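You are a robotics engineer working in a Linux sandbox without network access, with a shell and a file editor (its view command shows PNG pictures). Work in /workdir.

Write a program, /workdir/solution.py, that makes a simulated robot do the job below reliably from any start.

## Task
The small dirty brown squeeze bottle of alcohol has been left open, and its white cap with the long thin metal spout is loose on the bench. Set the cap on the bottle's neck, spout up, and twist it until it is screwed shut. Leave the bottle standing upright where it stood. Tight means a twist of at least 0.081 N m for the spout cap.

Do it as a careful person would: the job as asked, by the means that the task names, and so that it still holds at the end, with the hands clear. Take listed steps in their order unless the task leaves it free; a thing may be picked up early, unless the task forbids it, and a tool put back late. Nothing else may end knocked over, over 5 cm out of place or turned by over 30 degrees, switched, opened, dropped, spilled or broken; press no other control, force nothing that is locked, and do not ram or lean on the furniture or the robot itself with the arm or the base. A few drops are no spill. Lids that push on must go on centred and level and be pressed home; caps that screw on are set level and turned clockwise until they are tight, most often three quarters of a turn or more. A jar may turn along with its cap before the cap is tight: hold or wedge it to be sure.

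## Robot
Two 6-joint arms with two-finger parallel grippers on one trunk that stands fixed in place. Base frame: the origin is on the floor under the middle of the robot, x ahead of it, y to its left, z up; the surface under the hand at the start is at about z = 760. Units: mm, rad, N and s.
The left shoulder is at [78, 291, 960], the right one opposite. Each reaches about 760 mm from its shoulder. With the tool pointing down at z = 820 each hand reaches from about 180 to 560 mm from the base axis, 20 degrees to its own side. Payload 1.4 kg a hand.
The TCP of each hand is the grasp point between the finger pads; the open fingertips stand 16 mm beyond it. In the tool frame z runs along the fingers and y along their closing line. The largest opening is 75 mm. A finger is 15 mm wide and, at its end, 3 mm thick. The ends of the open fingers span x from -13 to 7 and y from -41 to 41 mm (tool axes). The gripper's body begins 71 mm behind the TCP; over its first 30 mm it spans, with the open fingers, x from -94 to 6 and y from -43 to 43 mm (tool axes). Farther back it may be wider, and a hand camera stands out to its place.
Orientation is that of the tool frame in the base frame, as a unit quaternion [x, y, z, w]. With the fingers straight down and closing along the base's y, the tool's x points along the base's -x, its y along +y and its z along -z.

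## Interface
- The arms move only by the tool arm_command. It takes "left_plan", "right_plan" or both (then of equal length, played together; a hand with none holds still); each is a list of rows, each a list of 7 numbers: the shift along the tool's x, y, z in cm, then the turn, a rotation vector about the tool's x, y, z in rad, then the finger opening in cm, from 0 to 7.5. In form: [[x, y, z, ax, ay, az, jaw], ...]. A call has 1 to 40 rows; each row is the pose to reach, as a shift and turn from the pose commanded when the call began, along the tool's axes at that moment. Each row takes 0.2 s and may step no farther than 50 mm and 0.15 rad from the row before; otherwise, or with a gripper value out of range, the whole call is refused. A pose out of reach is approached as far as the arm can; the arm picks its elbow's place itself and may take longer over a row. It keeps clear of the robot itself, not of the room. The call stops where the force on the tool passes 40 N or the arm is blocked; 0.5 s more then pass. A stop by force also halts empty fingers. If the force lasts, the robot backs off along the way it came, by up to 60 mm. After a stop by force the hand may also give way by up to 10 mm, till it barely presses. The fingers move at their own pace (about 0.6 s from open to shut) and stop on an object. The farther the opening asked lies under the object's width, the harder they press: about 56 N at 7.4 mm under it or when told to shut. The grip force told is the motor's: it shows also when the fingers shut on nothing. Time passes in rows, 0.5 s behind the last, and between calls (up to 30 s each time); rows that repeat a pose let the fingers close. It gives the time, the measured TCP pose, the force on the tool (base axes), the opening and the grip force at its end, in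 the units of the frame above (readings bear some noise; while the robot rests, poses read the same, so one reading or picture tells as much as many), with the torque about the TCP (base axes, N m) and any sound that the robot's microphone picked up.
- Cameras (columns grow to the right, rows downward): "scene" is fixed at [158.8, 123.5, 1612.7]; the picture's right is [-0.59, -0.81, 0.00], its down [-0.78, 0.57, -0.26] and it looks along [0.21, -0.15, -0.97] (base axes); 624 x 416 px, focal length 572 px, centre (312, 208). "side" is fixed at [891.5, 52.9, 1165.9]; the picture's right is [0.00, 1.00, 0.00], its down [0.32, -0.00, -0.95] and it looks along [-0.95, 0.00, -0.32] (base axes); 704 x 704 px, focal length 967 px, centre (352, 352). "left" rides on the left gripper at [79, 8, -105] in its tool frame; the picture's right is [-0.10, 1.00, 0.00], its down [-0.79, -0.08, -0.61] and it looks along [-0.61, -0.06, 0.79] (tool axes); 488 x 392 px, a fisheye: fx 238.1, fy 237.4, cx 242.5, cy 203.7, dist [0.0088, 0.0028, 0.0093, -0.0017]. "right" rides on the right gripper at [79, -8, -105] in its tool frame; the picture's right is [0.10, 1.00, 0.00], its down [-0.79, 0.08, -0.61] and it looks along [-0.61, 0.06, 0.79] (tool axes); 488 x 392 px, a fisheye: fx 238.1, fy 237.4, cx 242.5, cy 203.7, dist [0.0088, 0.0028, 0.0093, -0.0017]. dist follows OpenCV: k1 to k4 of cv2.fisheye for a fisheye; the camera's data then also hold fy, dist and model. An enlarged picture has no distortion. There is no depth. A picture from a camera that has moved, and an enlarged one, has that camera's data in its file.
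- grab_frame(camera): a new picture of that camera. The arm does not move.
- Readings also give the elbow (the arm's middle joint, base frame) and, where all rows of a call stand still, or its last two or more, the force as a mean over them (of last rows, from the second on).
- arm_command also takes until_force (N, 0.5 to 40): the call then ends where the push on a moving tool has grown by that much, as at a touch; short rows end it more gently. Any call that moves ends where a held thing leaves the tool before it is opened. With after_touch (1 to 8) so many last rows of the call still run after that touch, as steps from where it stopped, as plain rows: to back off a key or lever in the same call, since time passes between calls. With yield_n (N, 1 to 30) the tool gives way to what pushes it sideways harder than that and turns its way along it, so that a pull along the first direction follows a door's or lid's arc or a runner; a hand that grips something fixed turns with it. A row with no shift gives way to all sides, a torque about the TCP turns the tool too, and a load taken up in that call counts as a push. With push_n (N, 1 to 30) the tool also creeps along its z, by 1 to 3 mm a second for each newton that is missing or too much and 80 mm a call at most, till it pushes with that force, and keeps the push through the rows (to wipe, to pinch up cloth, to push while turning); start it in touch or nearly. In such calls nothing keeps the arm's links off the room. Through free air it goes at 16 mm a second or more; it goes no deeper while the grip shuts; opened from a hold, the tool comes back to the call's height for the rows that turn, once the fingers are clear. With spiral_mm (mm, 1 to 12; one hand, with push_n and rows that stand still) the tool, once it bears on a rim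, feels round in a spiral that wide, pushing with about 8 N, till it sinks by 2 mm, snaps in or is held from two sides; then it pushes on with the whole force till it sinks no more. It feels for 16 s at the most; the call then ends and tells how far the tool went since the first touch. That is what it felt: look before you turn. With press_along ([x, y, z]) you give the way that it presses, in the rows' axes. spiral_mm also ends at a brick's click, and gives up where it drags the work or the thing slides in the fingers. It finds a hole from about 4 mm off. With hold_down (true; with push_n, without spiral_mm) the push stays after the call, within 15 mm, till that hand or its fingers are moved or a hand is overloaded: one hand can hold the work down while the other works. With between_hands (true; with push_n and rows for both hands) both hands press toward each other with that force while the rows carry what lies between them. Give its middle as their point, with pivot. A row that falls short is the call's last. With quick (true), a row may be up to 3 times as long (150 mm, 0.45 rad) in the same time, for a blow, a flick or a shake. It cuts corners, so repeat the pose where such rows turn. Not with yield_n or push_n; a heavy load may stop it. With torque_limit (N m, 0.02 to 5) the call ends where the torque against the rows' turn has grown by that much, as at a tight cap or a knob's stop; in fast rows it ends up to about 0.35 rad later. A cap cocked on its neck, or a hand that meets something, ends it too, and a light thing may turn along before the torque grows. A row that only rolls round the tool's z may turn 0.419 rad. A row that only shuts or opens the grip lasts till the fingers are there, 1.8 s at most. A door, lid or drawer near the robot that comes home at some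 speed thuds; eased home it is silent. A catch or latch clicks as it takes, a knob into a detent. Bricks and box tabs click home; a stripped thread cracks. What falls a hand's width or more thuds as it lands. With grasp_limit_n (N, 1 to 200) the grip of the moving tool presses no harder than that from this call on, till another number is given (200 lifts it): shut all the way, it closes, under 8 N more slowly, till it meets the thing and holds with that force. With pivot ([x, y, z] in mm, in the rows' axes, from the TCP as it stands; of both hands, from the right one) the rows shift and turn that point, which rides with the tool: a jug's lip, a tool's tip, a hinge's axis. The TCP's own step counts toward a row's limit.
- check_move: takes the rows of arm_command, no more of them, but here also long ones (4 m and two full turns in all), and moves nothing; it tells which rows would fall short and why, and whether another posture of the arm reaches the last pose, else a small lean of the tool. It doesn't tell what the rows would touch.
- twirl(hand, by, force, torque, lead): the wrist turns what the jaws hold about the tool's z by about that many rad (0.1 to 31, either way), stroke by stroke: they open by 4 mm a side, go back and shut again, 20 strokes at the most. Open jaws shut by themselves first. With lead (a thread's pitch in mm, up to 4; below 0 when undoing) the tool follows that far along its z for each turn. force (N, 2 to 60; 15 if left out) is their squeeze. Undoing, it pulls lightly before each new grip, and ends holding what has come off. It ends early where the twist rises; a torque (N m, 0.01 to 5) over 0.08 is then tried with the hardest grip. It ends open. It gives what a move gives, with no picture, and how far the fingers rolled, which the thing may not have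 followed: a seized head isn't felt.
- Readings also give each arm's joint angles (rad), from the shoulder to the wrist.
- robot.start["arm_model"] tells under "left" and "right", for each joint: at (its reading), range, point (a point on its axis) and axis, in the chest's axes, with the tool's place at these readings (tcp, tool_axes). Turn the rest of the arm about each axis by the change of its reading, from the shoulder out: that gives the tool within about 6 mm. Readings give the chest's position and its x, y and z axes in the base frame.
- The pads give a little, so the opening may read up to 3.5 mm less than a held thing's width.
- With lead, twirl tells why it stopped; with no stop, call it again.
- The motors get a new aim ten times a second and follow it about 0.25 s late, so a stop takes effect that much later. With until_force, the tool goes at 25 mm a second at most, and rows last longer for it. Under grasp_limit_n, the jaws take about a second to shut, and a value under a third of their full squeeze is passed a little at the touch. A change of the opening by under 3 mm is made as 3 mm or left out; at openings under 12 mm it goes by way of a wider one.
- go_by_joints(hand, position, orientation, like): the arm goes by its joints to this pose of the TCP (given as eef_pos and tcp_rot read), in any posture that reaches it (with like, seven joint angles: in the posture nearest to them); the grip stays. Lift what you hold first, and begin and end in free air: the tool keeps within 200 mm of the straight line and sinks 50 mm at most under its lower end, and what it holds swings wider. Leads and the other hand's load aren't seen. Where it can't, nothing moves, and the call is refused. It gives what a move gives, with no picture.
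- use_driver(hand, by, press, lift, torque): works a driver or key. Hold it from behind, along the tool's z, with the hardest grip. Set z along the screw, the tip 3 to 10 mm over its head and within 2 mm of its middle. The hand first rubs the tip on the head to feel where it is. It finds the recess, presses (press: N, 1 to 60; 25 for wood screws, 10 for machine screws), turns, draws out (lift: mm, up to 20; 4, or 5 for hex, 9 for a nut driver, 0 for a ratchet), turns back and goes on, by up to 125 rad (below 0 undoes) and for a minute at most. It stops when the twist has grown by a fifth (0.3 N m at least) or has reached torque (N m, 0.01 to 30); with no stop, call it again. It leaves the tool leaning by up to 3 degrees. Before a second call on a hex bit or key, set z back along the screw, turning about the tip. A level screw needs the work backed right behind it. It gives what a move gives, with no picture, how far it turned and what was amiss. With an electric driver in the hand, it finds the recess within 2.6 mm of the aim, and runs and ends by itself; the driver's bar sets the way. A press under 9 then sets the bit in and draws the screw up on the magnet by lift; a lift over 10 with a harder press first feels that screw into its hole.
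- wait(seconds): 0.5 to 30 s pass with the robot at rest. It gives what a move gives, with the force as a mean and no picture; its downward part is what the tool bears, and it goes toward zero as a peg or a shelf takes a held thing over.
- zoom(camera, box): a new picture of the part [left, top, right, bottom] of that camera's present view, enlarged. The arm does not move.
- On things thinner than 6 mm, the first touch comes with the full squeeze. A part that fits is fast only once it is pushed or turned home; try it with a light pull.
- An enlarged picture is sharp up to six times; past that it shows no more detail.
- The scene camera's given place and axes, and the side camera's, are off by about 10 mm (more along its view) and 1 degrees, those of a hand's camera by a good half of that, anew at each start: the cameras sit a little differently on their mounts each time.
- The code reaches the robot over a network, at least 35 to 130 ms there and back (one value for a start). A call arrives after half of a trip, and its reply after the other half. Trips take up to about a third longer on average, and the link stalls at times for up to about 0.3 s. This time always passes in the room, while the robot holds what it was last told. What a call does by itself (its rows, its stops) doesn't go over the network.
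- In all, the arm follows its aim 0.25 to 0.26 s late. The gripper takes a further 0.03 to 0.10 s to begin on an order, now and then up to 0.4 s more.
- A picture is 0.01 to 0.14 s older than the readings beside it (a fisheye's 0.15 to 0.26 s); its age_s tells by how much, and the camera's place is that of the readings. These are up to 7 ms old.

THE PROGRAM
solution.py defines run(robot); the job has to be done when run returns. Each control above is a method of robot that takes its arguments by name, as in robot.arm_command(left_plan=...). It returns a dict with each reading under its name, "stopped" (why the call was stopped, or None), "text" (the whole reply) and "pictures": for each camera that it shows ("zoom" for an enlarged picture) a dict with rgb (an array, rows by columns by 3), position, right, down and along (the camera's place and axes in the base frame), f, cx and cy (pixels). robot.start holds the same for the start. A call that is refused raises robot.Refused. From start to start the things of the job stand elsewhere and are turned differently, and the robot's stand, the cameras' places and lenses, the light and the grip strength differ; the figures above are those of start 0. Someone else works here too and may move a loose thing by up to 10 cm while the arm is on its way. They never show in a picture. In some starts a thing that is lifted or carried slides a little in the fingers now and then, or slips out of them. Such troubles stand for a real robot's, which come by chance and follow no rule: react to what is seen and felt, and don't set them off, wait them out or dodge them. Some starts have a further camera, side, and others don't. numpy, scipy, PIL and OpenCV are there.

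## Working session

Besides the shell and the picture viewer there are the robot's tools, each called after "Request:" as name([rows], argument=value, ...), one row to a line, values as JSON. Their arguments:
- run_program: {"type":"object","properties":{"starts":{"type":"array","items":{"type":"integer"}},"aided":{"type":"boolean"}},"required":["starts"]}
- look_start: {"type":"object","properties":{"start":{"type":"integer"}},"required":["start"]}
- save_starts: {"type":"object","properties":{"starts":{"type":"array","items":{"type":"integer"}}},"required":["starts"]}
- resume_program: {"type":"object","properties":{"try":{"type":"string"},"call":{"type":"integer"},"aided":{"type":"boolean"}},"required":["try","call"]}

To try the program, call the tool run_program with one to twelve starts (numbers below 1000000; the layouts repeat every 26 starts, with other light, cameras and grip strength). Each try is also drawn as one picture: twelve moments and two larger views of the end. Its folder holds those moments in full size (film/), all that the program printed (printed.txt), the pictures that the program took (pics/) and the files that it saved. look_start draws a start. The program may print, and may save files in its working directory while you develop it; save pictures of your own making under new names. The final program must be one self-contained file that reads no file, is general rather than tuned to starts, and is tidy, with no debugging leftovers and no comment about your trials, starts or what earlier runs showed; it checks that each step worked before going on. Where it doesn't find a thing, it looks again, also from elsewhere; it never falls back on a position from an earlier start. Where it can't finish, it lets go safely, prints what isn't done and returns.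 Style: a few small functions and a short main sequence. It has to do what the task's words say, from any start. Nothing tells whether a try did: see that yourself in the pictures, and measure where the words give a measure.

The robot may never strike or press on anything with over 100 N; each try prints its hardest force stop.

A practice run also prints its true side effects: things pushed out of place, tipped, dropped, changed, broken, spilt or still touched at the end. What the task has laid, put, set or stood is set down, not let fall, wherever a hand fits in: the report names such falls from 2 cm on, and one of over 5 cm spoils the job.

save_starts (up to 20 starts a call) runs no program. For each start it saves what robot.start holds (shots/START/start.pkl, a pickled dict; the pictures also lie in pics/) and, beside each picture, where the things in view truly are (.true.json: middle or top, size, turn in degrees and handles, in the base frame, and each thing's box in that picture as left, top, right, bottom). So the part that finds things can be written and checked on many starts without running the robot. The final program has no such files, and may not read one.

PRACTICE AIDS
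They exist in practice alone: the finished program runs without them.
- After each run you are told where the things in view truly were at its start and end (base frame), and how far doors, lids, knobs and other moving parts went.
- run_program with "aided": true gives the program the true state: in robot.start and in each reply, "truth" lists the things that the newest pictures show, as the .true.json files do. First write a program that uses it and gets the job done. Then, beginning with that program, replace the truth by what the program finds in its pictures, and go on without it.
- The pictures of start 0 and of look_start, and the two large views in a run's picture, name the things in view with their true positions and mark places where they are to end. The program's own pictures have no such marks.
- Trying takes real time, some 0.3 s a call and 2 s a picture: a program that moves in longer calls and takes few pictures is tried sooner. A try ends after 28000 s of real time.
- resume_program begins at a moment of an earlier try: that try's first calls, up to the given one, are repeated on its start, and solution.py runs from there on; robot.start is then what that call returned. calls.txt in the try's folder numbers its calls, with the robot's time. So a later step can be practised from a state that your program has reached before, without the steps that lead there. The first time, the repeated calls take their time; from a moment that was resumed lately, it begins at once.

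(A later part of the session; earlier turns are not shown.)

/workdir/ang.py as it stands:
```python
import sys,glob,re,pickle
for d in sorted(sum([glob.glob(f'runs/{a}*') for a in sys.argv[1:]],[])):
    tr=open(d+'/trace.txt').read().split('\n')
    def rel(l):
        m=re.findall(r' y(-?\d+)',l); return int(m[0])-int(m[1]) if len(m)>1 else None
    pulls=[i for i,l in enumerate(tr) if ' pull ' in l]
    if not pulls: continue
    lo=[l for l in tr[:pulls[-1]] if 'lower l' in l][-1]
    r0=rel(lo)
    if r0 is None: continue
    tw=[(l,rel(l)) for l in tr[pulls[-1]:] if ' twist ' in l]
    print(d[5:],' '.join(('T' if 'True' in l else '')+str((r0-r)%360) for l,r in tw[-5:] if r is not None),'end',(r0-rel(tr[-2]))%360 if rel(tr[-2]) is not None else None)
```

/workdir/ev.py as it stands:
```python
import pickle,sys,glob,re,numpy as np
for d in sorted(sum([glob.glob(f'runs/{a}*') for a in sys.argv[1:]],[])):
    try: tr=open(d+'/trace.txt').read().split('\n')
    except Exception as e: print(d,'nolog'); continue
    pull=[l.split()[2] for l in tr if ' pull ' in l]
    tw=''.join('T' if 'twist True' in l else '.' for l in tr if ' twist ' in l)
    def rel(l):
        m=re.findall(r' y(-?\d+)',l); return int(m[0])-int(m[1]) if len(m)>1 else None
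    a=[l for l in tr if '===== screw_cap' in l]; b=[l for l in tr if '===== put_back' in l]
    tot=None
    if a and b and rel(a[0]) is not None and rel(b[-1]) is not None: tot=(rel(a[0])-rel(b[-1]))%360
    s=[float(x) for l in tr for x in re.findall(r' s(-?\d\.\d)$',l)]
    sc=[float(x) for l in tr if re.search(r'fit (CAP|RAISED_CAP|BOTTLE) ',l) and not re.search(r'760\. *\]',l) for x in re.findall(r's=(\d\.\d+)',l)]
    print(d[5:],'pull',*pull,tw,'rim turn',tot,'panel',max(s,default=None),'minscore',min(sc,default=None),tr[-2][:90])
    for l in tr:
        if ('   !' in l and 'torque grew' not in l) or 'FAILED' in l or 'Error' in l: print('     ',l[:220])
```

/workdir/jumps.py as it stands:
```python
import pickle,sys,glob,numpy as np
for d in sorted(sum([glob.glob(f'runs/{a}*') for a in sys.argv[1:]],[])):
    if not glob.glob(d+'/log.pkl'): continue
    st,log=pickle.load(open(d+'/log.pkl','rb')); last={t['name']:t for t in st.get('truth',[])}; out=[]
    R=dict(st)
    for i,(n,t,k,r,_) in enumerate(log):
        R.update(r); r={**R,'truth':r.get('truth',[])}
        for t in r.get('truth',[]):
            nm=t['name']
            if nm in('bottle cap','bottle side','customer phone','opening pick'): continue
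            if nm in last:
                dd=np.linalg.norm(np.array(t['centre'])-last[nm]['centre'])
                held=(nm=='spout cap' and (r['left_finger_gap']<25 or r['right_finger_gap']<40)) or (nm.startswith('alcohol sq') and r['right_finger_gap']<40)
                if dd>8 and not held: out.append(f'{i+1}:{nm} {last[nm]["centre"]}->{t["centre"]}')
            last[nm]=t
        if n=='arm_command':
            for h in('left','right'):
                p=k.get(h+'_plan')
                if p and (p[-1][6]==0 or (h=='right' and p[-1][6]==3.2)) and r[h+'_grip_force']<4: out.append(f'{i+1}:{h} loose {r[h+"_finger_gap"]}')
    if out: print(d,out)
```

```bash
cd /workdir && ls && wc -l prog.py && cat prog.py
```

```text
ang.py
dev
ev.py
grip.py
ik2.py
jumps.py
mont.py
notes.py
pics
prog.py
refit.py
runs
sheet.py
shots
solution.py
start0
t1.py
t10.py
t11.py
t12.py
t13.py
t14.py
t15.py
t16.py
t17.py
t18.py
t19.py
t2.py
t20.py
t21.py
t22.py
t23.py
t24.py
t25.py
t3.py
t4.py
t5.py
t6.py
t7.py
t8.py
t9.py
tab.py
tc.py
tl.py
v
698 prog.py
"""Screws the spout cap onto the squeeze bottle.

The left hand takes the cap. The right hand brings the bottle to where both wrists have room and
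holds it there while the left one sets the cap on and twists it tight, then puts it back.
The arms' readings are coarse, so each hand finds its true pose from the grain of the bench.
Units are mm, N and degrees; places are in the base frame as the scene camera sees it.
"""
from contextlib import suppress

import cv2
import numpy as np
from scipy.optimize import least_squares
from scipy.spatial.transform import Rotation as Rot

BENCH = 760.0
UP = np.array([0.0, 0.0, 1.0])
SHOULDER = np.array([78.0, 291.0])
PARKED = np.array([255.0, 340.0, 975.0])
OPEN = 75.0
SEAT = 87 * UP
TIP = np.array([-4.0, 0.0, 16.0])
LOOKOUTS = np.array([(300.0, 30.0, 940.0), (300.0, 160.0, 940.0), (350.0, 100.0, 940.0)])
ATTEMPTS, STROKES = 5, 20


class Failed(Exception):
    """A step did not work."""


def unit(vector):
    return np.asarray(vector, float) / np.linalg.norm(vector)


def sideways(vector):
    return float(np.hypot(vector[0], vector[1]))


# ---------------------------------------------------------------- pictures

class View:
    """A picture and its camera's pose; the rotation's columns are right, down and along."""

    def __init__(self, picture, position=None, rotation=None):
        if position is None:
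            position = np.array(picture["position"], float)
            rotation = Rot.from_matrix(np.column_stack([picture[k] for k in ("right", "down", "along")]))
        self.picture, self.rgb = picture, picture["rgb"]
        self.position, self.rotation = position, rotation
        self.focal = np.array([picture["f"], picture.get("fy", picture["f"])])
        self.centre = np.array([picture["cx"], picture["cy"]]) - 0.5

    def project(self, points):
        d = (np.asarray(points, float) - self.position) @ self.rotation.as_matrix()
        if self.picture.get("model") != "fisheye":
            return self.centre + self.focal * d[..., :2] / np.maximum(d[..., 2:], 1e-3)
        radius = np.maximum(np.hypot(d[..., 0], d[..., 1]), 1e-9)
        angle = np.arctan2(radius, d[..., 2])
        bent = angle * np.polyval([*self.picture["dist"][::-1], 1], angle ** 2)
        return self.centre + self.focal * d[..., :2] * (bent / radius)[..., None]

    def sample(self, points):
        pixels = self.project(points).astype(np.float32)
        return cv2.remap(self.rgb, pixels[..., 0], pixels[..., 1], cv2.INTER_LINEAR)


def grain(rgb):
    """The fine pattern of the bare wood in a top view of the bench, and the mask of that wood."""
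    image = rgb.astype(np.float32) + 1
    r, g, b = cv2.split(np.log(cv2.GaussianBlur(image, (0, 0), 1.5)))
    wood = rgb.min(2) > 0
    middle = wood & (np.abs(np.linspace(-1, 1, rgb.shape[1])) < 0.33)
    for quality, margin in ((r - b, 0.38), (r - g, 0.19), (r, 1.4)):
        wood &= quality > np.percentile(quality[middle], 80) - margin
    wood = cv2.morphologyEx(wood.astype(np.uint8), cv2.MORPH_CLOSE, np.ones((5, 5), np.uint8))
    wood = cv2.erode(wood, np.ones((7, 7), np.uint8)).astype(np.float32)
    light = np.log(image.mean(2)) * wood
    fine, coarse = (cv2.GaussianBlur(light, (0, 0), s) / (cv2.GaussianBlur(wood, (0, 0), s) + 1e-4)
                    for s in (1.2, 6))
    return np.clip(fine - coarse, -0.15, 0.15) * wood, wood


class BenchMap:
    """The bench top from above, made from the scene camera's picture."""
    CELL, PATCH = 0.75, 22

    def __init__(self, scene):
        x, y = np.meshgrid(np.arange(200, 700, self.CELL), np.arange(-450, 300, self.CELL))
        self.points = np.dstack([x, y, np.full_like(x, BENCH)])
        self.grain, self.wood = grain(scene.sample(self.points))

    def matches(self, view, reach):
        """Pairs of bench points: where the view puts a patch of grain, and where the map has it."""
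        seen, wood = grain(view.sample(self.points))
        ray = self.points - view.position
        wood *= (ray ** 2).sum(2) < -3 * ray[..., 2] * view.focal[0]
        half, wide, pairs = self.PATCH, self.PATCH + reach, []
        for i in range(wide, seen.shape[0] - wide, half):
            for j in range(wide, seen.shape[1] - wide, half):
                patch = np.s_[i - half:i + half + 1, j - half:j + half + 1]
                if wood[patch].mean() < 0.8 or self.wood[patch].mean() < 0.5:
                    continue
                around = self.grain[i - wide:i + wide + 1, j - wide:j + wide + 1]
                score = cv2.matchTemplate(around, seen[patch], cv2.TM_CCOEFF_NORMED)
                _, best, _, (u, v) = cv2.minMaxLoc(score)
                if best > 0.5 and 0 < u < 2 * reach and 0 < v < 2 * reach:
                    before, peak, after = np.array([score[v, u - 1:u + 2], score[v - 1:v + 2, u]]).T
                    shift = np.array([u, v]) - reach + 0.5 * (before - after) / (before - 2 * peak + after - 1e-9)
                    pairs.append((self.points[i, j], self.points[i, j] + [*shift * self.CELL, 0]))
        return np.array(pairs).reshape(-1, 2, 3)

    def locate(self, view):
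        """The view with the camera pose that lays its grain on the map's, or None."""
        for reach in (100, 8, 4):
            pairs = self.matches(view, reach)
            if reach > 8 and len(pairs) >= 12:
                agree = cv2.findHomography(pairs[:, 0, :2], pairs[:, 1, :2], cv2.RANSAC, 2.0)[1]
                pairs = pairs[agree.ravel() > 0]
            if len(pairs) < 12:
                return None

            def misfit(change):
                eye = view.position + change[:3]
                rays = Rot.from_rotvec(change[3:]).apply(pairs[:, 0] - view.position)
                return (eye + rays * (BENCH - eye[2]) / rays[:, 2:] - pairs[:, 1])[:, :2].ravel()

            change = least_squares(misfit, np.zeros(6), loss="soft_l1" if reach > 8 else "cauchy",
                                   f_scale=0.3, x_scale=[1, 1, 1, 0.005, 0.005, 0.005]).x
            view = View(view.picture, view.position + change[:3], Rot.from_rotvec(change[3:]) * view.rotation)
        return view


class Turned:
    """An upright round thing: its profile as (radius, height) from the foot up, and its sharp corners."""

    def __init__(self, name, profile, sharp=()):
        self.name, self.profile, self.sharp = name, np.array(profile, float), sharp
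        self.top = self.profile[-1, 1] * UP

    def outline(self, eye, step=1.2):
        """Points and tangents on the outline that an eye sees, with the foot at the origin."""
        profile, edges = self.profile, np.diff(self.profile, axis=0)
        normals = edges[:, ::-1] * [1, -1]
        distance, bearing = sideways(eye), np.arctan2(eye[1], eye[0])

        def at(radius, height, angle):
            return np.stack(np.broadcast_arrays(radius * np.cos(angle), radius * np.sin(angle), height), -1)

        def facing(k, angle):
            return (normals[k, 0] * (distance * np.cos(angle - bearing) - profile[k, 0])
                    + normals[k, 1] * (eye[2] - profile[k, 1]) > 0)

        points, tangents = [], []
        for k, ((radius, height), edge, normal) in enumerate(zip(profile, edges, normals)):
            cosine = (normal[0] * radius - normal[1] * (eye[2] - height)) / (normal[0] * distance + 1e-9)
            if abs(cosine) < 1:
                count = max(1, int(np.hypot(*edge) / step / 4))
                r, z = (profile[k] + np.outer((np.arange(count) + 0.5) / count, edge)).T
                for angle in (bearing - np.arccos(cosine), bearing + np.arccos(cosine)):
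                    points.append(at(r, z, angle))
                    tangents.append(at(r + edge[0], z + edge[1], angle) - points[-1])
            if k and edges[k - 1] @ normal > 0:
                angle = np.arange(0, 2 * np.pi, step / radius / (2 if k in self.sharp else 1))
                seen = np.logical_or if k in self.sharp else np.logical_xor
                angle = angle[seen(facing(k - 1, angle), facing(k, angle))]
                points.append(at(radius, height, angle))
                tangents.append(at(1, 0, angle + np.pi / 2))
        return np.vstack(points), np.vstack(tangents)


class Fingertips:
    """The open fingers as their own camera sees them, in the tool frame."""
    top = 16 * UP
    corners = np.array([(-15.5, 37.5, 4), (-4.6, 37.5, 16), (6, 37.5, 16), (6, 40.4, 16),
                        (6.5, 41.4, 8), (6.5, 43.6, -4)])

    def outline(self, eye):
        points = np.linspace(self.corners[:-1], self.corners[1:], 21)[1::2].reshape(-1, 3)
        tangents = np.tile(np.diff(self.corners, axis=0), (10, 1))
        return tuple(np.vstack([half, half * [1, -1, 1]]) for half in (points, tangents))


BODY = [(0, 0), (16, 0), (17.3, 2.5), (17.3, 64), (16.6, 69), (14.8, 73), (11.8, 76.3)]
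BOTTLE = Turned("bottle", BODY + [(7.95, 78.3), (7.95, 84), (0, 84)], sharp=(8,))
CAPPED_BOTTLE = Turned("bottle", BODY + [(10.7, 77), (10.7, 84), (8.9, 87.2), (0, 87.2)])
CAP = Turned("cap", [(0, 0), (9.75, 0), (9.75, 1.2), (8.9, 2.2), (0, 2.2)])
RAISED_CAP = Turned("cap", [(0, -9), (10.1, -9), (10.7, -8), (10.7, -1), (9.75, 1.2), (8.9, 2.2), (0, 2.2)])


def edge_scores(view, shape, foot, shifts, width):
    """For each shift of the shape, how well its outline lies on edges of that width (0 to 1)."""
    points, tangents = shape.outline(view.position - foot)
    points = points + foot
    along = view.project(points + 0.01 * tangents) - view.project(points)
    pixels = max(1.0, width * view.focal[0] / np.linalg.norm(view.position - foot))
    across = pixels * along[:, ::-1] * [1, -1] / np.linalg.norm(along, axis=1)[:, None]
    image = np.log(cv2.GaussianBlur(view.rgb.astype(np.float32), (0, 0), 0.5 * pixels) + 12)
    seen = view.project(points + shifts[:, None])
    one, other = (cv2.remap(image, (seen + side).astype(np.float32), None, cv2.INTER_LINEAR,
                            borderMode=cv2.BORDER_REPLICATE) for side in (across, -across))
    contrast = np.linalg.norm(one - other, axis=2)
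    return (contrast / (contrast + 0.3)).mean(1)


def fit(view, shape, foot, reach, depth=0.0):
    """The shape's foot, within reach sideways and depth along the line of sight, and its score."""
    sight, gone = unit(foot + shape.top - view.position), 0.0
    for wide, deep in ((reach, depth), (max(reach / 4, 2.5), depth), (1.6, depth), (0.6, depth / 3), (0.2, depth / 9)):
        flat = np.linspace(-wide, wide, 17)
        steps = np.unique(np.clip(gone + np.linspace(-deep, deep, 9), -depth, depth)) - gone
        x, y, t = (grid.ravel() for grid in np.meshgrid(flat, flat, steps))
        shifts = np.column_stack([x, y, 0 * x]) + np.outer(t, sight)
        scores = edge_scores(view, shape, foot, shifts, max(wide / 7, 0.15))
        foot, gone = foot + shifts[scores.argmax()], gone + t[scores.argmax()]
    return foot, scores.max()


def share(mask, radius):
    """The share of each cell's surroundings that the mask covers."""
    kernel = cv2.getStructuringElement(cv2.MORPH_ELLIPSE, (2 * radius + 1,) * 2).astype(np.float32)
    return cv2.filter2D(mask.astype(np.float32), -1, kernel / kernel.sum())


def find(view, shape):
    """The foot of the cap or the bottle, told by its colour on bare wood and by its outline, or None."""
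    x, y = np.meshgrid(np.arange(250, 650, 1.5), np.arange(-380, 260, 1.5))
    feet = np.dstack([x, y, np.full_like(x, BENCH)])
    rgb = view.sample(feet + 0.6 * shape.top)
    colour = np.log(rgb.astype(np.float32) + 8)
    r, g, b = cv2.split(colour - np.median(colour[grain(rgb)[1] > 0], axis=0))
    pale, tint = b - r, np.abs(g - (r + b) / 2)
    wood = (np.abs(pale) < 0.14) & (tint < 0.06) & (r > -0.9)
    if shape is CAP:
        alike = 1.4 * share((pale > 0.3) & (tint < 0.1) & (r > -0.1), 6) * share(wood, 16) ** 2
    else:
        alike = share((pale > 0.12) & (pale < 0.45) & (tint < 0.06) & (np.abs(r + 0.5) < 0.6), 10) * share(wood, 27) ** 2
    alike = cv2.GaussianBlur(alike, (0, 0), 1.5)
    peaks = (alike == cv2.dilate(alike, np.ones((21, 21)))) & (alike > 0.25)
    best, found = 0.2, None
    for foot, likeness in zip(feet[peaks], alike[peaks]):
        foot, score = fit(view, shape, foot, 14)
        if score * likeness > best:
            best, found = score * likeness, foot
    return found


# ---------------------------------------------------------------- the robot

def tool(yaw, lean):
    """Fingers down with the gripper's body toward yaw, leaning back so that the body goes down."""
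    return Rot.from_euler("ZY", [yaw, 180 + lean], degrees=True)


class Rig:
    """The robot, its newest readings, the map of the bench and how far the job has got."""

    def __init__(self, robot):
        self.robot, self.readings, self.map = robot, robot.start, None
        self.left, self.right = Capper(self, "left", 1), Holder(self, "right", -1)
        self.home = self.spot = self.aside = None
        self.capped = self.tight = False

    def bottle(self):
        return CAPPED_BOTTLE if self.capped else BOTTLE

    def grab(self, camera):
        return self.robot.grab_frame(camera=camera)["pictures"][camera]

    def zoom(self, camera, pixel, half):
        size = np.array(self.robot.start["pictures"][camera]["rgb"].shape[1::-1])
        middle = np.clip(pixel, half, size - half)
        box = [int(edge) for edge in (*(middle - half), *(middle + half))]
        return self.robot.zoom(camera=camera, box=box)["pictures"]["zoom"]


class Hand:
    """One arm. Its poses are the readings, put right by the last look at the bench."""

    def __init__(self, rig, name, side):
        self.rig, self.name, self.side = rig, name, side
        self.jaw, self.load, self.ground = OPEN, None, BENCH
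        self.offset, self.twist = np.zeros(3), Rot.identity()
        camera = View(rig.robot.start["pictures"][name])
        self.mount = self.given_mount = self.in_tool(camera.position), self.pose()[1].inv() * camera.rotation

    def reading(self, what):
        return np.array(self.rig.readings[f"{self.name}_{what}"])

    def pose(self):
        return self.reading("eef_pos") + self.offset, self.twist * Rot.from_quat(self.reading("tcp_rot"))

    def place_of(self, point):
        """Where a point that rides with the tool is."""
        position, rotation = self.pose()
        return position + rotation.apply(point)

    def in_tool(self, place):
        position, rotation = self.pose()
        return rotation.inv().apply(place - position)

    def bearing(self, place):
        x, y = place[:2] - SHOULDER * [1, self.side]
        return np.degrees(np.arctan2(y, x))

    def view(self, picture):
        return View(picture, self.place_of(self.mount[0]), self.pose()[1] * self.mount[1])
< truncated lines 353-359 >
...en fingertips."""
        best = 0.0
        for lookout in LOOKOUTS:
            self.go_to_lookout(lookout)
            view = View(self.zoom(self.place_of(Fingertips.top), 95), *self.given_mount)
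            shift, score = fit(view, Fingertips(), np.zeros(3), 14, depth=22)
            if score > best:
                best, self.mount = score, (self.given_mount[0] - shift, self.given_mount[1])
            if best > 0.66:
                break
        if best < 0.5 or self.look() is None:
            raise Failed(f"the {self.name} camera does not make out its fingertips and the bench")

    def look(self):
        """Puts the pose right by the grain that the hand's camera sees; gives that view, or None."""
        view = self.rig.map.locate(self.view(self.rig.grab(self.name)))
        if view is not None:
            rotation = view.rotation * self.mount[1].inv()
            self.offset = view.position - rotation.apply(self.mount[0]) - self.reading("eef_pos")
            self.twist = rotation * Rot.from_quat(self.reading("tcp_rot")).inv()
        return view

    def measure(self, shape, foot, reach=6, depth=8):
        """The foot of a shape that should be about there, from a close picture."""
        picture = self.zoom(foot + 0.7 * shape.top, 45 if shape.name == "cap" else 80)
        foot, score = fit(self.view(picture), shape, foot, reach, depth)
        if score < 0.35:
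            raise Failed(f"the {shape.name} is not where it was expected")
        return foot

    def play(self, rows, **options):
        """Runs rows of (shift, turn) in base axes; gives the reason for a harmless stop, if any."""
        to_tool = self.pose()[1].inv()
        plan = [[*map(float, to_tool.apply(shift) / 10), *map(float, to_tool.apply(turn)), self.jaw / 10]
                for shift, turn in rows]
        self.rig.readings = self.rig.robot.arm_command(**{f"{self.name}_plan": plan}, **options)
        stopped = self.rig.readings["stopped"] or ""
        if stopped and "torque" not in stopped and "held thing" not in stopped:
            raise Failed(f"the {self.name} hand was stopped: {stopped}")
        return stopped

    def move(self, shift, turn=np.zeros(3), step=30):
        count = int(np.clip(np.ceil(max(np.linalg.norm(shift) / step, np.linalg.norm(turn) / 0.12)), 1, 40))
        self.play([(shift * k / count, turn * k / count) for k in range(1, count + 1)])
        self.check_hold()

    def error(self, position, rotation):
        now, turned = self.pose()
        return position - now, (rotation * turned.inv()).as_rotvec()

    def go(self, position, rotation, step=30):
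        self.move(*self.error(position, rotation), step)

    def settle(self, position, rotation, near=1.0, level=2.0):
        """Takes up what the soft joints leave of a move."""
        for _ in range(10):
            shift, turn = self.error(position, rotation)
            if sideways(shift) < near and abs(shift[2]) < level and np.linalg.norm(turn) < 0.02:
                return
            self.move(0.8 * shift, 0.8 * turn, step=10)
        if np.linalg.norm(self.error(position, rotation)[0]) > 2 * level:
            raise Failed(f"the {self.name} hand does not get to its place")

    def rise(self, height):
        """Goes straight up till the fingertips are that high over the bench."""
        for _ in range(3):
            missing = BENCH + height - self.place_of(TIP)[2]
            if missing <= 0:
                return
            self.move((missing + 12) * UP, step=15)
        raise Failed(f"the {self.name} hand does not get clear")

    def park(self):
        self.go(PARKED * [1, self.side, 1], tool(90 * self.side, 0))

    def go_to_lookout(self, lookout):
        self.go(lookout * [1, self.side, 1], tool(0, 0))

    def open(self, jaw):
        self.jaw, self.load = jaw, None
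        self.play([(np.zeros(3), np.zeros(3))] * 2)

    def grip(self, force, jaw=0.0):
        """Shuts the fingers with that force, no farther than jaw, and tells their opening."""
        self.jaw = jaw
        self.play([(np.zeros(3), np.zeros(3))] * 7, grasp_limit_n=force)
        return self.reading("finger_gap")

    def take(self, foot):
        self.open(self.narrow)
        self.shut()
        self.load, self.ground = self.in_tool(foot), foot[2]
        self.check_hold()

    def check_hold(self):
        """Shuts the fingers again where the grip has gone slack, and fails if the load is gone."""
        if self.load is not None and not self.holds():
            self.shut()
            if not self.holds():
                self.load = None
                raise Failed(f"the {self.name} hand has lost its hold")

    def twist_about(self, axis, angle, rows, sink, **options):
        """Swings the tool about the upright line through a place; anticlockwise is positive."""
        arm = self.pose()[0] - axis
        parts = np.outer(np.arange(1, rows + 1) / rows, UP)
        return self.play([(Rot.from_rotvec(turn).apply(arm) - arm - sink * part, turn)
                          for part, turn in zip(parts, np.radians(angle) * parts)], **options)

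    def pose_with_load(self, place):
        rotation = self.pose_over(place, 0)[1]
        return place - rotation.apply(self.load), rotation

    def carry(self, place):
        """Carries the load there in short stretches: up first, then across, down last."""
        position, rotation = self.pose_with_load(place)
        over = np.maximum(position[2], self.pose()[0][2]) * UP + position * [1, 1, 0]
        self.move((self.error(over, rotation)[0][2] + 6) * UP, step=8)
        for _ in range(20):
            shift, turn = self.error(over, rotation)
            if sideways(shift) < 5:
                if over[2] - position[2] > 10:
                    self.go(position, rotation, step=8)
                return
            part = min(1.0, 40 / sideways(shift))
            self.move(shift * [part, part, 0.7], part * turn, step=7)
        raise Failed(f"the {self.name} hand does not get to its place")

    def lower(self, place, press):
        """Steers the load straight down on a place, then bears on it till the joints give by press mm."""
        height = self.pose()[0][2]
        for sunk in range(0, 120, 2):
            shift = place - self.place_of(self.load)
            press -= 2 * (shift[2] > -2.5)
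            if press < 0 or sunk - (height - self.pose()[0][2]) > 24:
                return
            self.move(shift * [0.7, 0.7, 0] - 2 * UP)


class Capper(Hand):
    """The hand for the cap."""
    heights, spread, narrow = (110, 60, 14), 30, 16

    def pose_over(self, foot, height):
        """The pose that has the fingers' lowest corner on the cap's axis, that high over its foot."""
        rotation = tool(self.bearing(foot) + 110, 25)
        return foot + height * UP - rotation.apply(TIP), rotation

    def shut(self):
        self.grip(30)

    def holds(self):
        return 1.5 < self.reading("finger_gap") < 9 and self.reading("grip_force") > 10


class Holder(Hand):
    """The hand for the bottle. It shuts only a little under the bottle's width, so as not to squeeze it."""
    heights, spread, narrow = (165, 105, 53), OPEN, 45

    def pose_over(self, foot, height):
        """The pose that takes the bottle from the side, with the camera above it."""
        rotation = tool(self.bearing(foot) - 112, 48)
        return foot + height * UP - 5 * unit(rotation.apply(UP) * [1, 1, 0]), rotation

    def shut(self):
        self.grip(14, jaw=32)

    def holds(self):
        return self.reading("finger_gap") < 38 and self.reading("grip_force") > 3


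# ---------------------------------------------------------------- the steps

def sight(hand, shape):
    """Where a thing stands, as the scene camera shows it or else the hand's own from a few places."""
    for lookout in (None, *LOOKOUTS):
        if lookout is None:
            view = View(hand.rig.grab("scene"))
        else:
            hand.go_to_lookout(lookout)
            view = hand.look()
        foot = None if view is None else find(view, shape)
        if foot is not None:
            return foot
    raise Failed(f"the {shape.name} is nowhere to be seen")


def close_in(hand, shape, foot):
    """Measures a thing that stands between the open fingers, centres them and takes it."""
    hand.look()
    foot = hand.measure(shape, foot, reach=10)
    hand.settle(*hand.pose_over(foot, hand.heights[-1]))
    hand.take(foot)
    return foot


def pick_up(hand, shape, foot):
    """Comes down on a standing thing, measuring it anew on the way, and takes it. Gives its foot."""
    for height in hand.heights[:-1]:
        hand.go(*hand.pose_over(foot, height))
        if hand.look() is None:
            raise Failed(f"the {hand.name} camera does not know the bench")
        foot = hand.measure(shape, foot, reach=12)
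        hand.jaw = hand.spread
    hand.settle(*hand.pose_over(foot, hand.heights[-1]))
    return close_in(hand, shape, foot)


def set_down(hand, place):
    """Carries the load there just clear of the bench, stands it down and opens the fingers."""
    place = np.array([*place[:2], hand.ground])
    hand.carry(place + 10 * UP)
    hand.look()
    hand.lower(place, press=6)
    hand.open(hand.spread)
    return place


def withdraw(hand):
    hand.rise(150)
    hand.jaw = OPEN
    hand.park()


def survey(rig):
    """Maps the bench with the hands out of the way, and lets each hand find its true pose."""
    rig.left.park()
    rig.right.park()
    rig.map = BenchMap(View(rig.grab("scene")))
    for hand in (rig.left, rig.right):
        hand.calibrate()
        hand.park()


def take_cap(rig):
    """Takes the cap and holds it beside the spot for the work, which is near where it stood."""
    cap = pick_up(rig.left, CAP, sight(rig.left, CAP))
    if rig.spot is None:
        x, y, _ = rig.right.offset
        rig.spot = np.array([np.clip(cap[0] + 25, x + 385, x + 415), y + 60, cap[2]])
        rig.aside = rig.spot + [-10, 100, 0]
    rig.left.carry(rig.aside + 12 * UP)


def take_bottle(rig):
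    foot = pick_up(rig.right, rig.bottle(), sight(rig.right, rig.bottle()))
    if rig.home is None:
        rig.home = foot


def steady_bottle(rig):
    """Stands the bottle on the spot and holds it down there; gives the cap's seat on its neck."""
    right = rig.right
    close_in(right, rig.bottle(), set_down(right, rig.spot))
    right.move(-8 * UP, step=2)
    right.look()
    return right.measure(rig.bottle(), right.place_of(right.load)) + SEAT


def start_thread(left, right, neck):
    """Lowers the cap on the neck, steered by the holding hand's camera, and twists it a little.

    Tells whether it then holds against a light pull."""
    for height in (18, 8):
        left.lower(right.place_of(neck) + height * UP, press=0)
        left.load = left.in_tool(right.measure(RAISED_CAP, left.place_of(left.load)))
    left.lower(right.place_of(neck), press=10)
    left.twist_about(left.place_of(left.load), -30, 6, sink=4)
    apart = left.pose()[0] - right.pose()[0]
    left.move(32 * UP, step=4)
    return (left.pose()[0] - right.pose()[0] - apart)[2] < 6


def seat_cap(rig, seat):
    """Brings the cap over the neck and sets it on till it catches on the thread."""
    left, right = rig.left, rig.right
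    neck = right.in_tool(seat)
    for _ in range(4):
        left.carry(right.place_of(neck) + 30 * UP)
        left.go(*left.pose_with_load(right.place_of(neck) + 30 * UP))
        left.look()
        left.load = left.in_tool(left.measure(RAISED_CAP, left.place_of(left.load), depth=20))
        if start_thread(left, right, neck):
            rig.capped, left.load = True, None
            left.move(-22 * UP, step=4)
            return
    raise Failed("the cap did not catch on the thread")


def return_to_cap(hand, seat):
    """Brings the empty fingers down round the spout of a cap that is on already."""
    hand.go(*hand.pose_over(seat, 63))
    hand.look()
    hand.settle(*hand.pose_over(seat, 14))


def grip_rim(hand, foot):
    """Takes the cap by its rim; gives its foot."""
    foot, height = hand.measure(RAISED_CAP, foot), -4
    for _ in range(3):
        hand.settle(*hand.pose_over(foot, height), near=1.5, level=1.5)
        gap = hand.grip(28)
        if 17 < gap < 21.5:
            return foot
        height += -2 if gap < 12 else 2
        hand.open(32)
    raise Failed("the fingers do not get the cap's rim")


def stroke(rig, foot, angle, torque):
    """One clockwise twist of the cap, up to that torque. Gives the cap's foot and why it stopped."""
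    hand = rig.left
    foot = grip_rim(hand, foot)
    stopped = hand.twist_about(foot, -angle, 14, sink=3, torque_limit=torque)
    hand.open(32)
    hand.go(*hand.pose_over(foot, -4))
    if stopped:
        rig.right.move(-5 * UP, step=2)
    return foot, stopped


def screw_cap(rig, foot):
    """Twists the cap till two strokes in a row meet more than the twist asked for, then snugs it home."""
    rig.left.open(32)
    stops = 0
    for _ in range(STROKES):
        foot, stopped = stroke(rig, foot, 30, torque=0.1)
        stops = stops + ("torque" in stopped) if stopped else 0
        if stops == 2:
            break
    else:
        raise Failed("the cap did not come tight")
    for _ in range(2):
        foot, _ = stroke(rig, foot, 8, torque=0.2)
    rig.tight = True
    rig.left.open(40)
    withdraw(rig.left)


def put_back(rig):
    set_down(rig.right, rig.home)
    withdraw(rig.right)
    if sideways(sight(rig.right, CAPPED_BOTTLE) - rig.home) > 20:
        raise Failed("the bottle is not where it stood")


def let_go(rig):
    """Stands down what the hands hold, the bottle where it stood, and takes them clear."""
    for hand, place in ((rig.left, rig.aside), (rig.right, rig.home)):
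        with suppress(Failed, rig.robot.Refused):
            if hand.load is not None:
                set_down(hand, place)
        with suppress(Failed, rig.robot.Refused):
            hand.open(max(hand.jaw, hand.spread))
            withdraw(hand)


def work(rig):
    """Does what is left of the job."""
    survey(rig)
    if not rig.capped:
        take_cap(rig)
    take_bottle(rig)
    if not rig.tight:
        seat = steady_bottle(rig)
        if rig.capped:
            return_to_cap(rig.left, seat)
        else:
            seat_cap(rig, seat)
        screw_cap(rig, seat)
    put_back(rig)


def run(robot):
    rig = Rig(robot)
    for _ in range(ATTEMPTS):
        try:
            work(rig)
            print("Done: the cap is screwed tight and the bottle stands where it stood.")
            return
        except (Failed, robot.Refused) as trouble:
            print(f"Trouble: {trouble}.")
            let_go(rig)
    if rig.tight:
        print("Not done: the cap is tight, but the bottle is not seen standing where it stood.")
    else:
        print("Not done: the cap is", "on but not tight." if rig.capped else "not on the bottle.")
```

```bash
cd /workdir && python ev.py 027; python ang.py 027; python jumps.py 027
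```

```text
027_start19 pull  rim turn None panel -0.0 minscore 0.15 [331] end | cap 376,178,760 y113 t0 bot 373,25,753 y-57 t90 s-0.0 real 428
      [70] FAILED the bottle is not where it was expected | cap 375,181,774 y113 t1 bot 372,55,755 y111 t48 s-0.0
      [134] FAILED the bottle is nowhere to be seen | cap 372,177,772 y113 t1 bot 373,25,753 y-57 t90 s-0.0
      [192] FAILED the bottle is nowhere to be seen | cap 374,177,772 y113 t0 bot 373,25,753 y-57 t90 s-0.0
      [252] FAILED the bottle is nowhere to be seen | cap 375,177,775 y113 t1 bot 373,25,753 y-57 t90 s-0.0
      [309] FAILED the bottle is nowhere to be seen | cap 373,178,772 y113 t0 bot 373,25,753 y-57 t90 s-0.0
027_start21 pull 1.9 .........TTT. rim turn 241 panel 1.6 minscore 0.5 [225] end | cap 376,-39,844 y-172 t0 bot 376,-39,760 y-2 t0 s-0.0 real 343
027_start26 pull 2.3 ........TT.. rim turn 240 panel -0.0 minscore 0.5 [206] end | cap 406,13,844 y174 t0 bot 406,13,760 y77 t0 s-0.0 real 302
027_start27 pull 1.7 .........TTTT rim turn 241 panel 1.4 minscore 0.51 [234] end | cap 416,-77,844 y165 t0 bot 416,-77,760 y35 t0 s-0.0 real 337
027_start29 pull 2.8 .........T.T.TT.. rim turn 241 panel 2.0 minscore 0.46 [265] end | cap 470,-59,844 y145 t0 bot 470,-59,760 y165 t0 s-0.0 real 369
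027_start31 pull 2.0 .........TT.T rim turn 241 panel -0.0 minscore 0.46 [228] end | cap 399,-46,844 y173 t0 bot 399,-46,760 y-83 t0 s-0.0 real 312
027_start32 pull 1.4 .........TTT. rim turn 240 panel 1.3 minscore 0.48 [228] end | cap 407,-62,844 y175 t0 bot 407,-62,760 y162 t0 s-0.0 real 332
027_start33 pull 7.9 2.0 .........TTTT rim turn 240 panel -0.0 minscore 0.35 [478] end | cap 513,-193,844 y160 t0 bot 513,-193,760 y70 t0 s-0.0 real 610
      [117]    ! ['left hand out of reach, approached as far as the arm can: row 4 (row 4: joint 4 at its end (1 is at the shoulder); short by 7.0 mm'] | cap 420,59,867 y70 t2 bot 420,62,779 y102 t2 s-0.0
      [135] FAILED the cap is not where it was expected | cap 421,56,885 y101 t2 bot 421,59,767 y102 t3 s-0.0
      [408] FAILED the bottle is nowhere to be seen | cap 513,-193,844 y160 t0 bot 513,-193,760 y70 t0 s-0.0
      [430] FAILED the bottle is nowhere to be seen | cap 513,-193,844 y160 t0 bot 513,-193,760 y70 t0 s-0.0
      [452] FAILED the bottle is nowhere to be seen | cap 513,-193,844 y160 t0 bot 513,-193,760 y70 t0 s-0.0
      [474] FAILED the bottle is nowhere to be seen | cap 513,-193,844 y160 t0 bot 513,-193,760 y70 t0 s-0.0
027_start34 pull 2.1 ........TT.T rim turn 241 panel -0.0 minscore 0.46 [217] end | cap 416,-65,844 y-176 t0 bot 416,-65,760 y-45 t0 s-0.0 real 300
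027_start35 pull 2.8 ........T..T.. rim turn 238 panel 2.4 minscore 0.49 [223] end | cap 452,-105,844 y167 t0 bot 452,-105,760 y172 t0 s-0.0 real 328
      [164]    ! ['stopped in row 3 (right hand): the held thing left the tool; the commanded pose is now the measured one'] | cap 391,69,848 y-165 t1 bot 392,68,763 y-164 t1 s2.3
      [173]    ! ['stopped in row 4 (right hand): the held thing left the tool; the commanded pose is now the measured one'] | cap 391,71,850 y-170 t0 bot 392,70,766 y-167 t1 s2.4
      [187]    ! ['stopped in row 4 (right hand): the held thing left the tool; the commanded pose is now the measured one'] | cap 392,73,852 y-173 t1 bot 393,72,767 y-168 t1 s2.4
      [193]    ! ['stopped in row 4 (right hand): the held thing left the tool; the commanded pose is now the measured one'] | cap 392,73,851 y-173 t1 bot 393,73,767 y-168 t1 s2.4
027_start36 pull 1.7 .........TT.. rim turn 233 panel 2.3 minscore 0.51 [221] end | cap 455,-127,844 y168 t0 bot 455,-127,760 y-16 t0 s-0.0 real 343
027_start37 pull 2.1 ........TT.. rim turn 241 panel 2.1 minscore 0.48 [208] end | cap 444,-60,844 y168 t0 bot 444,-60,760 y176 t0 s-0.0 real 295
027_start21 253 T261 T264 T270 271 end 270
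027_start26 238 T258 T262 267 271 end 270
027_start27 263 T263 T270 T270 T271 end 270
027_start29 271 T271 T271 272 272 end 271
027_start31 255 T262 T266 271 T271 end 270
027_start32 257 T271 T271 T271 271 end 270
027_start33 243 T260 T266 T271 T271 end 271
027_start34 234 T261 T262 270 T271 end 270
027_start35 264 266 T267 268 268 end 268
027_start36 258 T261 T261 263 264 end 264
027_start37 235 T260 T263 269 271 end 271
runs/027_start19 ['68:alcohol squeeze bottle [387.0, 69.0, 803.0]->[372.0, 55.0, 801.0]', '93:alcohol squeeze bottle [371.0, 55.0, 799.0]->[372.0, 26.0, 777.0]']
runs/027_start26 ['202:spout cap [400.0, 23.0, 868.0]->[406.0, 13.0, 867.0]']
runs/027_start29 ['261:alcohol squeeze bottle [465.0, -52.0, 804.0]->[470.0, -59.0, 802.0]', '261:spout cap [463.0, -45.0, 868.0]->[470.0, -59.0, 867.0]']
runs/027_start33 ['260:left loose 3.4']
runs/027_start35 ['219:alcohol squeeze bottle [444.0, -100.0, 803.0]->[452.0, -105.0, 802.0]', '219:spout cap [442.0, -94.0, 868.0]->[452.0, -105.0, 867.0]']
runs/027_start37 ['204:spout cap [438.0, -54.0, 868.0]->[444.0, -60.0, 867.0]']
```

```bash
cd /workdir && sed -n 345,365p prog.py; cat tc.py; python tc.py 027_start19 52 95 right
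```

```text
        plan = [[*map(float, to_tool.apply(shift) / 10), *map(float, to_tool.apply(turn)), self.jaw / 10]
                for shift, turn in rows]
        self.rig.readings = self.rig.robot.arm_command(**{f"{self.name}_plan": plan}, **options)
        stopped = self.rig.readings["stopped"] or ""
        if stopped and "torque" not in stopped and "held thing" not in stopped:
            raise Failed(f"the {self.name} hand was stopped: {stopped}")
        return stopped

    def move(self, shift, turn=np.zeros(3), step=30):
        count = int(np.clip(np.ceil(max(np.linalg.norm(shift) / step, np.linalg.norm(turn) / 0.12)), 1, 40))
        self.play([(shift * k / count, turn * k / count) for k in range(1, count + 1)])
        self.check_hold()

    def error(self, position, rotation):
        now, turned = self.pose()
        return position - now, (rotation * turned.inv()).as_rotvec()

    def go(self, position, rotation, step=30):
        self.move(*self.error(position, rotation), step)

    def settle(self, position, rotation, near=1.0, level=2.0):
import pickle,sys,numpy as np
from scipy.spatial.transform import Rotation as Rot
np.set_printoptions(precision=1,suppress=True,linewidth=200)
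st,log=pickle.load(open('runs/'+sys.argv[1]+'/log.pkl','rb'))
a,b=int(sys.argv[2]),int(sys.argv[3]); h=sys.argv[4]
R=dict(st)
for i,(n,t,k,r,_) in enumerate(log[:b]):
    if n=='arm_command' and i+1>=a and h+'_plan' in k:
        q=Rot.from_quat(R[h+'_tcp_rot']); p=k[h+'_plan']
        T={t['name']:t for t in r.get('truth',[])}
        f=lambda t:'-' if t is None else f"{int(t['centre'][0])},{int(t['centre'][1])},{t['foot_top_z'][0]:.0f} t{t['tilt']}"
        print(i+1,len(p),'cmd',q.apply(np.array(p[-1][:3])*10),'rot',np.degrees(q.apply(p[-1][3:6])),'got',np.array(r[h+'_eef_pos'])-R[h+'_eef_pos'],np.degrees((Rot.from_quat(r[h+'_tcp_rot'])*q.inv()).as_rotvec()),'F',np.array(r[h+'_contact_force']),'| c',f(T.get('spout cap')),'b',f(T.get('alcohol squeeze bottle')))
    R.update(r)
52 6 cmd [-12.6  38.   -5.1] rot [0.5 0.6 4.6] got [-11.   38.8   0.2] [1.3 0.8 4.4] F [-6.8 -3.3  3.3] | c 375,180,774 t1 b 398,44,760 t0
53 5 cmd [-11.   28.5  -5.1] rot [-0.5  0.2  3.8] got [-11.   31.9   0.6] [0.5 0.3 3.6] F [-3.2 -2.7  4.6] | c 375,180,774 t1 b 386,76,760 t0
55 1 cmd [ 2.1 -5.8 -1.9] rot [0. 0. 0.] got [ 1.6 -1.7  0.4] [ 0.4 -0.4  0.4] F [-0.2  1.1  2.5] | c 375,180,774 t1 b 386,77,760 t1
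56 1 cmd [ 0.8 -4.9 -1.8] rot [0. 0. 0.] got [ 0.2 -2.8 -0.2] [ 0.4 -0.1  0.1] F [-1.5  1.8  4.7] | c 375,180,774 t1 b 386,74,760 t1
57 1 cmd [ 0.6 -3.2 -1.9] rot [0. 0. 0.] got [ 1.5 -2.4  0.1] [0.4 0.2 0. ] F [-3.2  0.8  5. ] | c 375,180,774 t1 b 387,72,760 t1
58 1 cmd [-0.3 -1.8 -1.9] rot [0. 0. 0.] got [ 0.1 -0.7  0.2] [ 0.3 -0.   0. ] F [-0.5  0.4  4.7] | c 375,180,774 t1 b 388,71,760 t2
59 1 cmd [-0.4 -1.4 -1.9] rot [0. 0. 0.] got [ 0.1 -1.  -0.2] [ 0.4  0.1 -0. ] F [1.  1.7 5.7] | c 375,180,774 t1 b 388,71,760 t2
60 1 cmd [-0.4 -1.  -1.9] rot [0. 0. 0.] got [ 0.2 -0.8 -0.2] [ 0.6  0.1 -0. ] F [1.9 2.5 4.7] | c 375,180,774 t1 b 388,70,760 t2
61 1 cmd [-0.5 -0.8 -1.9] rot [0. 0. 0.] got [ 0.  -0.2 -0.1] [-0.  -0.1 -0.2] F [0.3 0.9 5.1] | c 375,180,774 t1 b 388,70,760 t3
62 1 cmd [-0.6 -0.7 -1.9] rot [0. 0. 0.] got [-0.3  0.  -0.4] [0.5 0.1 0.1] F [-4.9  0.6  5.2] | c 375,180,774 t1 b 387,70,760 t3
63 1 cmd [-0.3 -1.1 -1.9] rot [0. 0. 0.] got [ 0.  -0.3  0. ] [ 0.2 -0.1 -0. ] F [0.7 1.5 5.6] | c 375,180,774 t1 b 387,70,760 t3
64 1 cmd [-0.4 -1.  -1.9] rot [0. 0. 0.] got [-0.1 -0.7  0. ] [ 0.4  0.  -0.1] F [0.6 1.4 6.2] | c 375,180,774 t1 b 387,69,760 t3
65 1 cmd [-0.3 -0.8 -1.9] rot [0. 0. 0.] got [-0.1 -0.7  0. ] [ 0.4 -0.1 -0.1] F [1.7 1.6 6. ] | c 375,180,774 t1 b 387,69,760 t4
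66 1 cmd [-0.3 -0.6 -2. ] rot [0. 0. 0.] got [ 0.  -0.2 -0.1] [0.1 0.1 0.1] F [0.  2.9 6.7] | c 375,180,774 t1 b 387,69,760 t4
67 1 cmd [-0.3 -0.5 -2. ] rot [0. 0. 0.] got [ 0.2 -0.2  0.1] [ 0.3 -0.   0. ] F [-0.2  2.6  6.4] | c 375,180,774 t1 b 387,69,760 t4
68 2 cmd [0. 0. 0.] rot [0. 0. 0.] got [ -7.6 -11.9 -27.2] [-5.3  0.1  0.2] F [-3.8 -0.1  2.8] | c 375,180,774 t1 b 372,55,755 t48
92 2 cmd [0. 0. 0.] rot [0. 0. 0.] got [0.1 0.  0. ] [0. 0. 0.] F [-4.  -0.5  2. ] | c 375,177,760 t0 b 371,55,755 t54
93 10 cmd [ 11.9   7.3 136.7] rot [0. 0. 0.] got [  9.8   5.5 121.8] [-0.9  1.3  0.1] F [ 5.7  2.  -1.8] | c 375,177,760 t0 b 372,26,753 t90
94 2 cmd [ 1.3  0.8 15.5] rot [0. 0. 0.] got [ 2.7  1.4 14.6] [-0.   0.  -0.1] F [ 8.2  2.8 -2.5] | c 375,177,760 t0 b 373,25,753 t90
95 14 cmd [-139.6 -388.6   73.7] rot [-50.1 -14.6 -20. ] got [-136.1 -387.2   78.9] [-49.8 -15.6 -20.9] F [ 2.9 -2.6  1.8] | c 375,177,760 t0 b 373,25,753 t90
```

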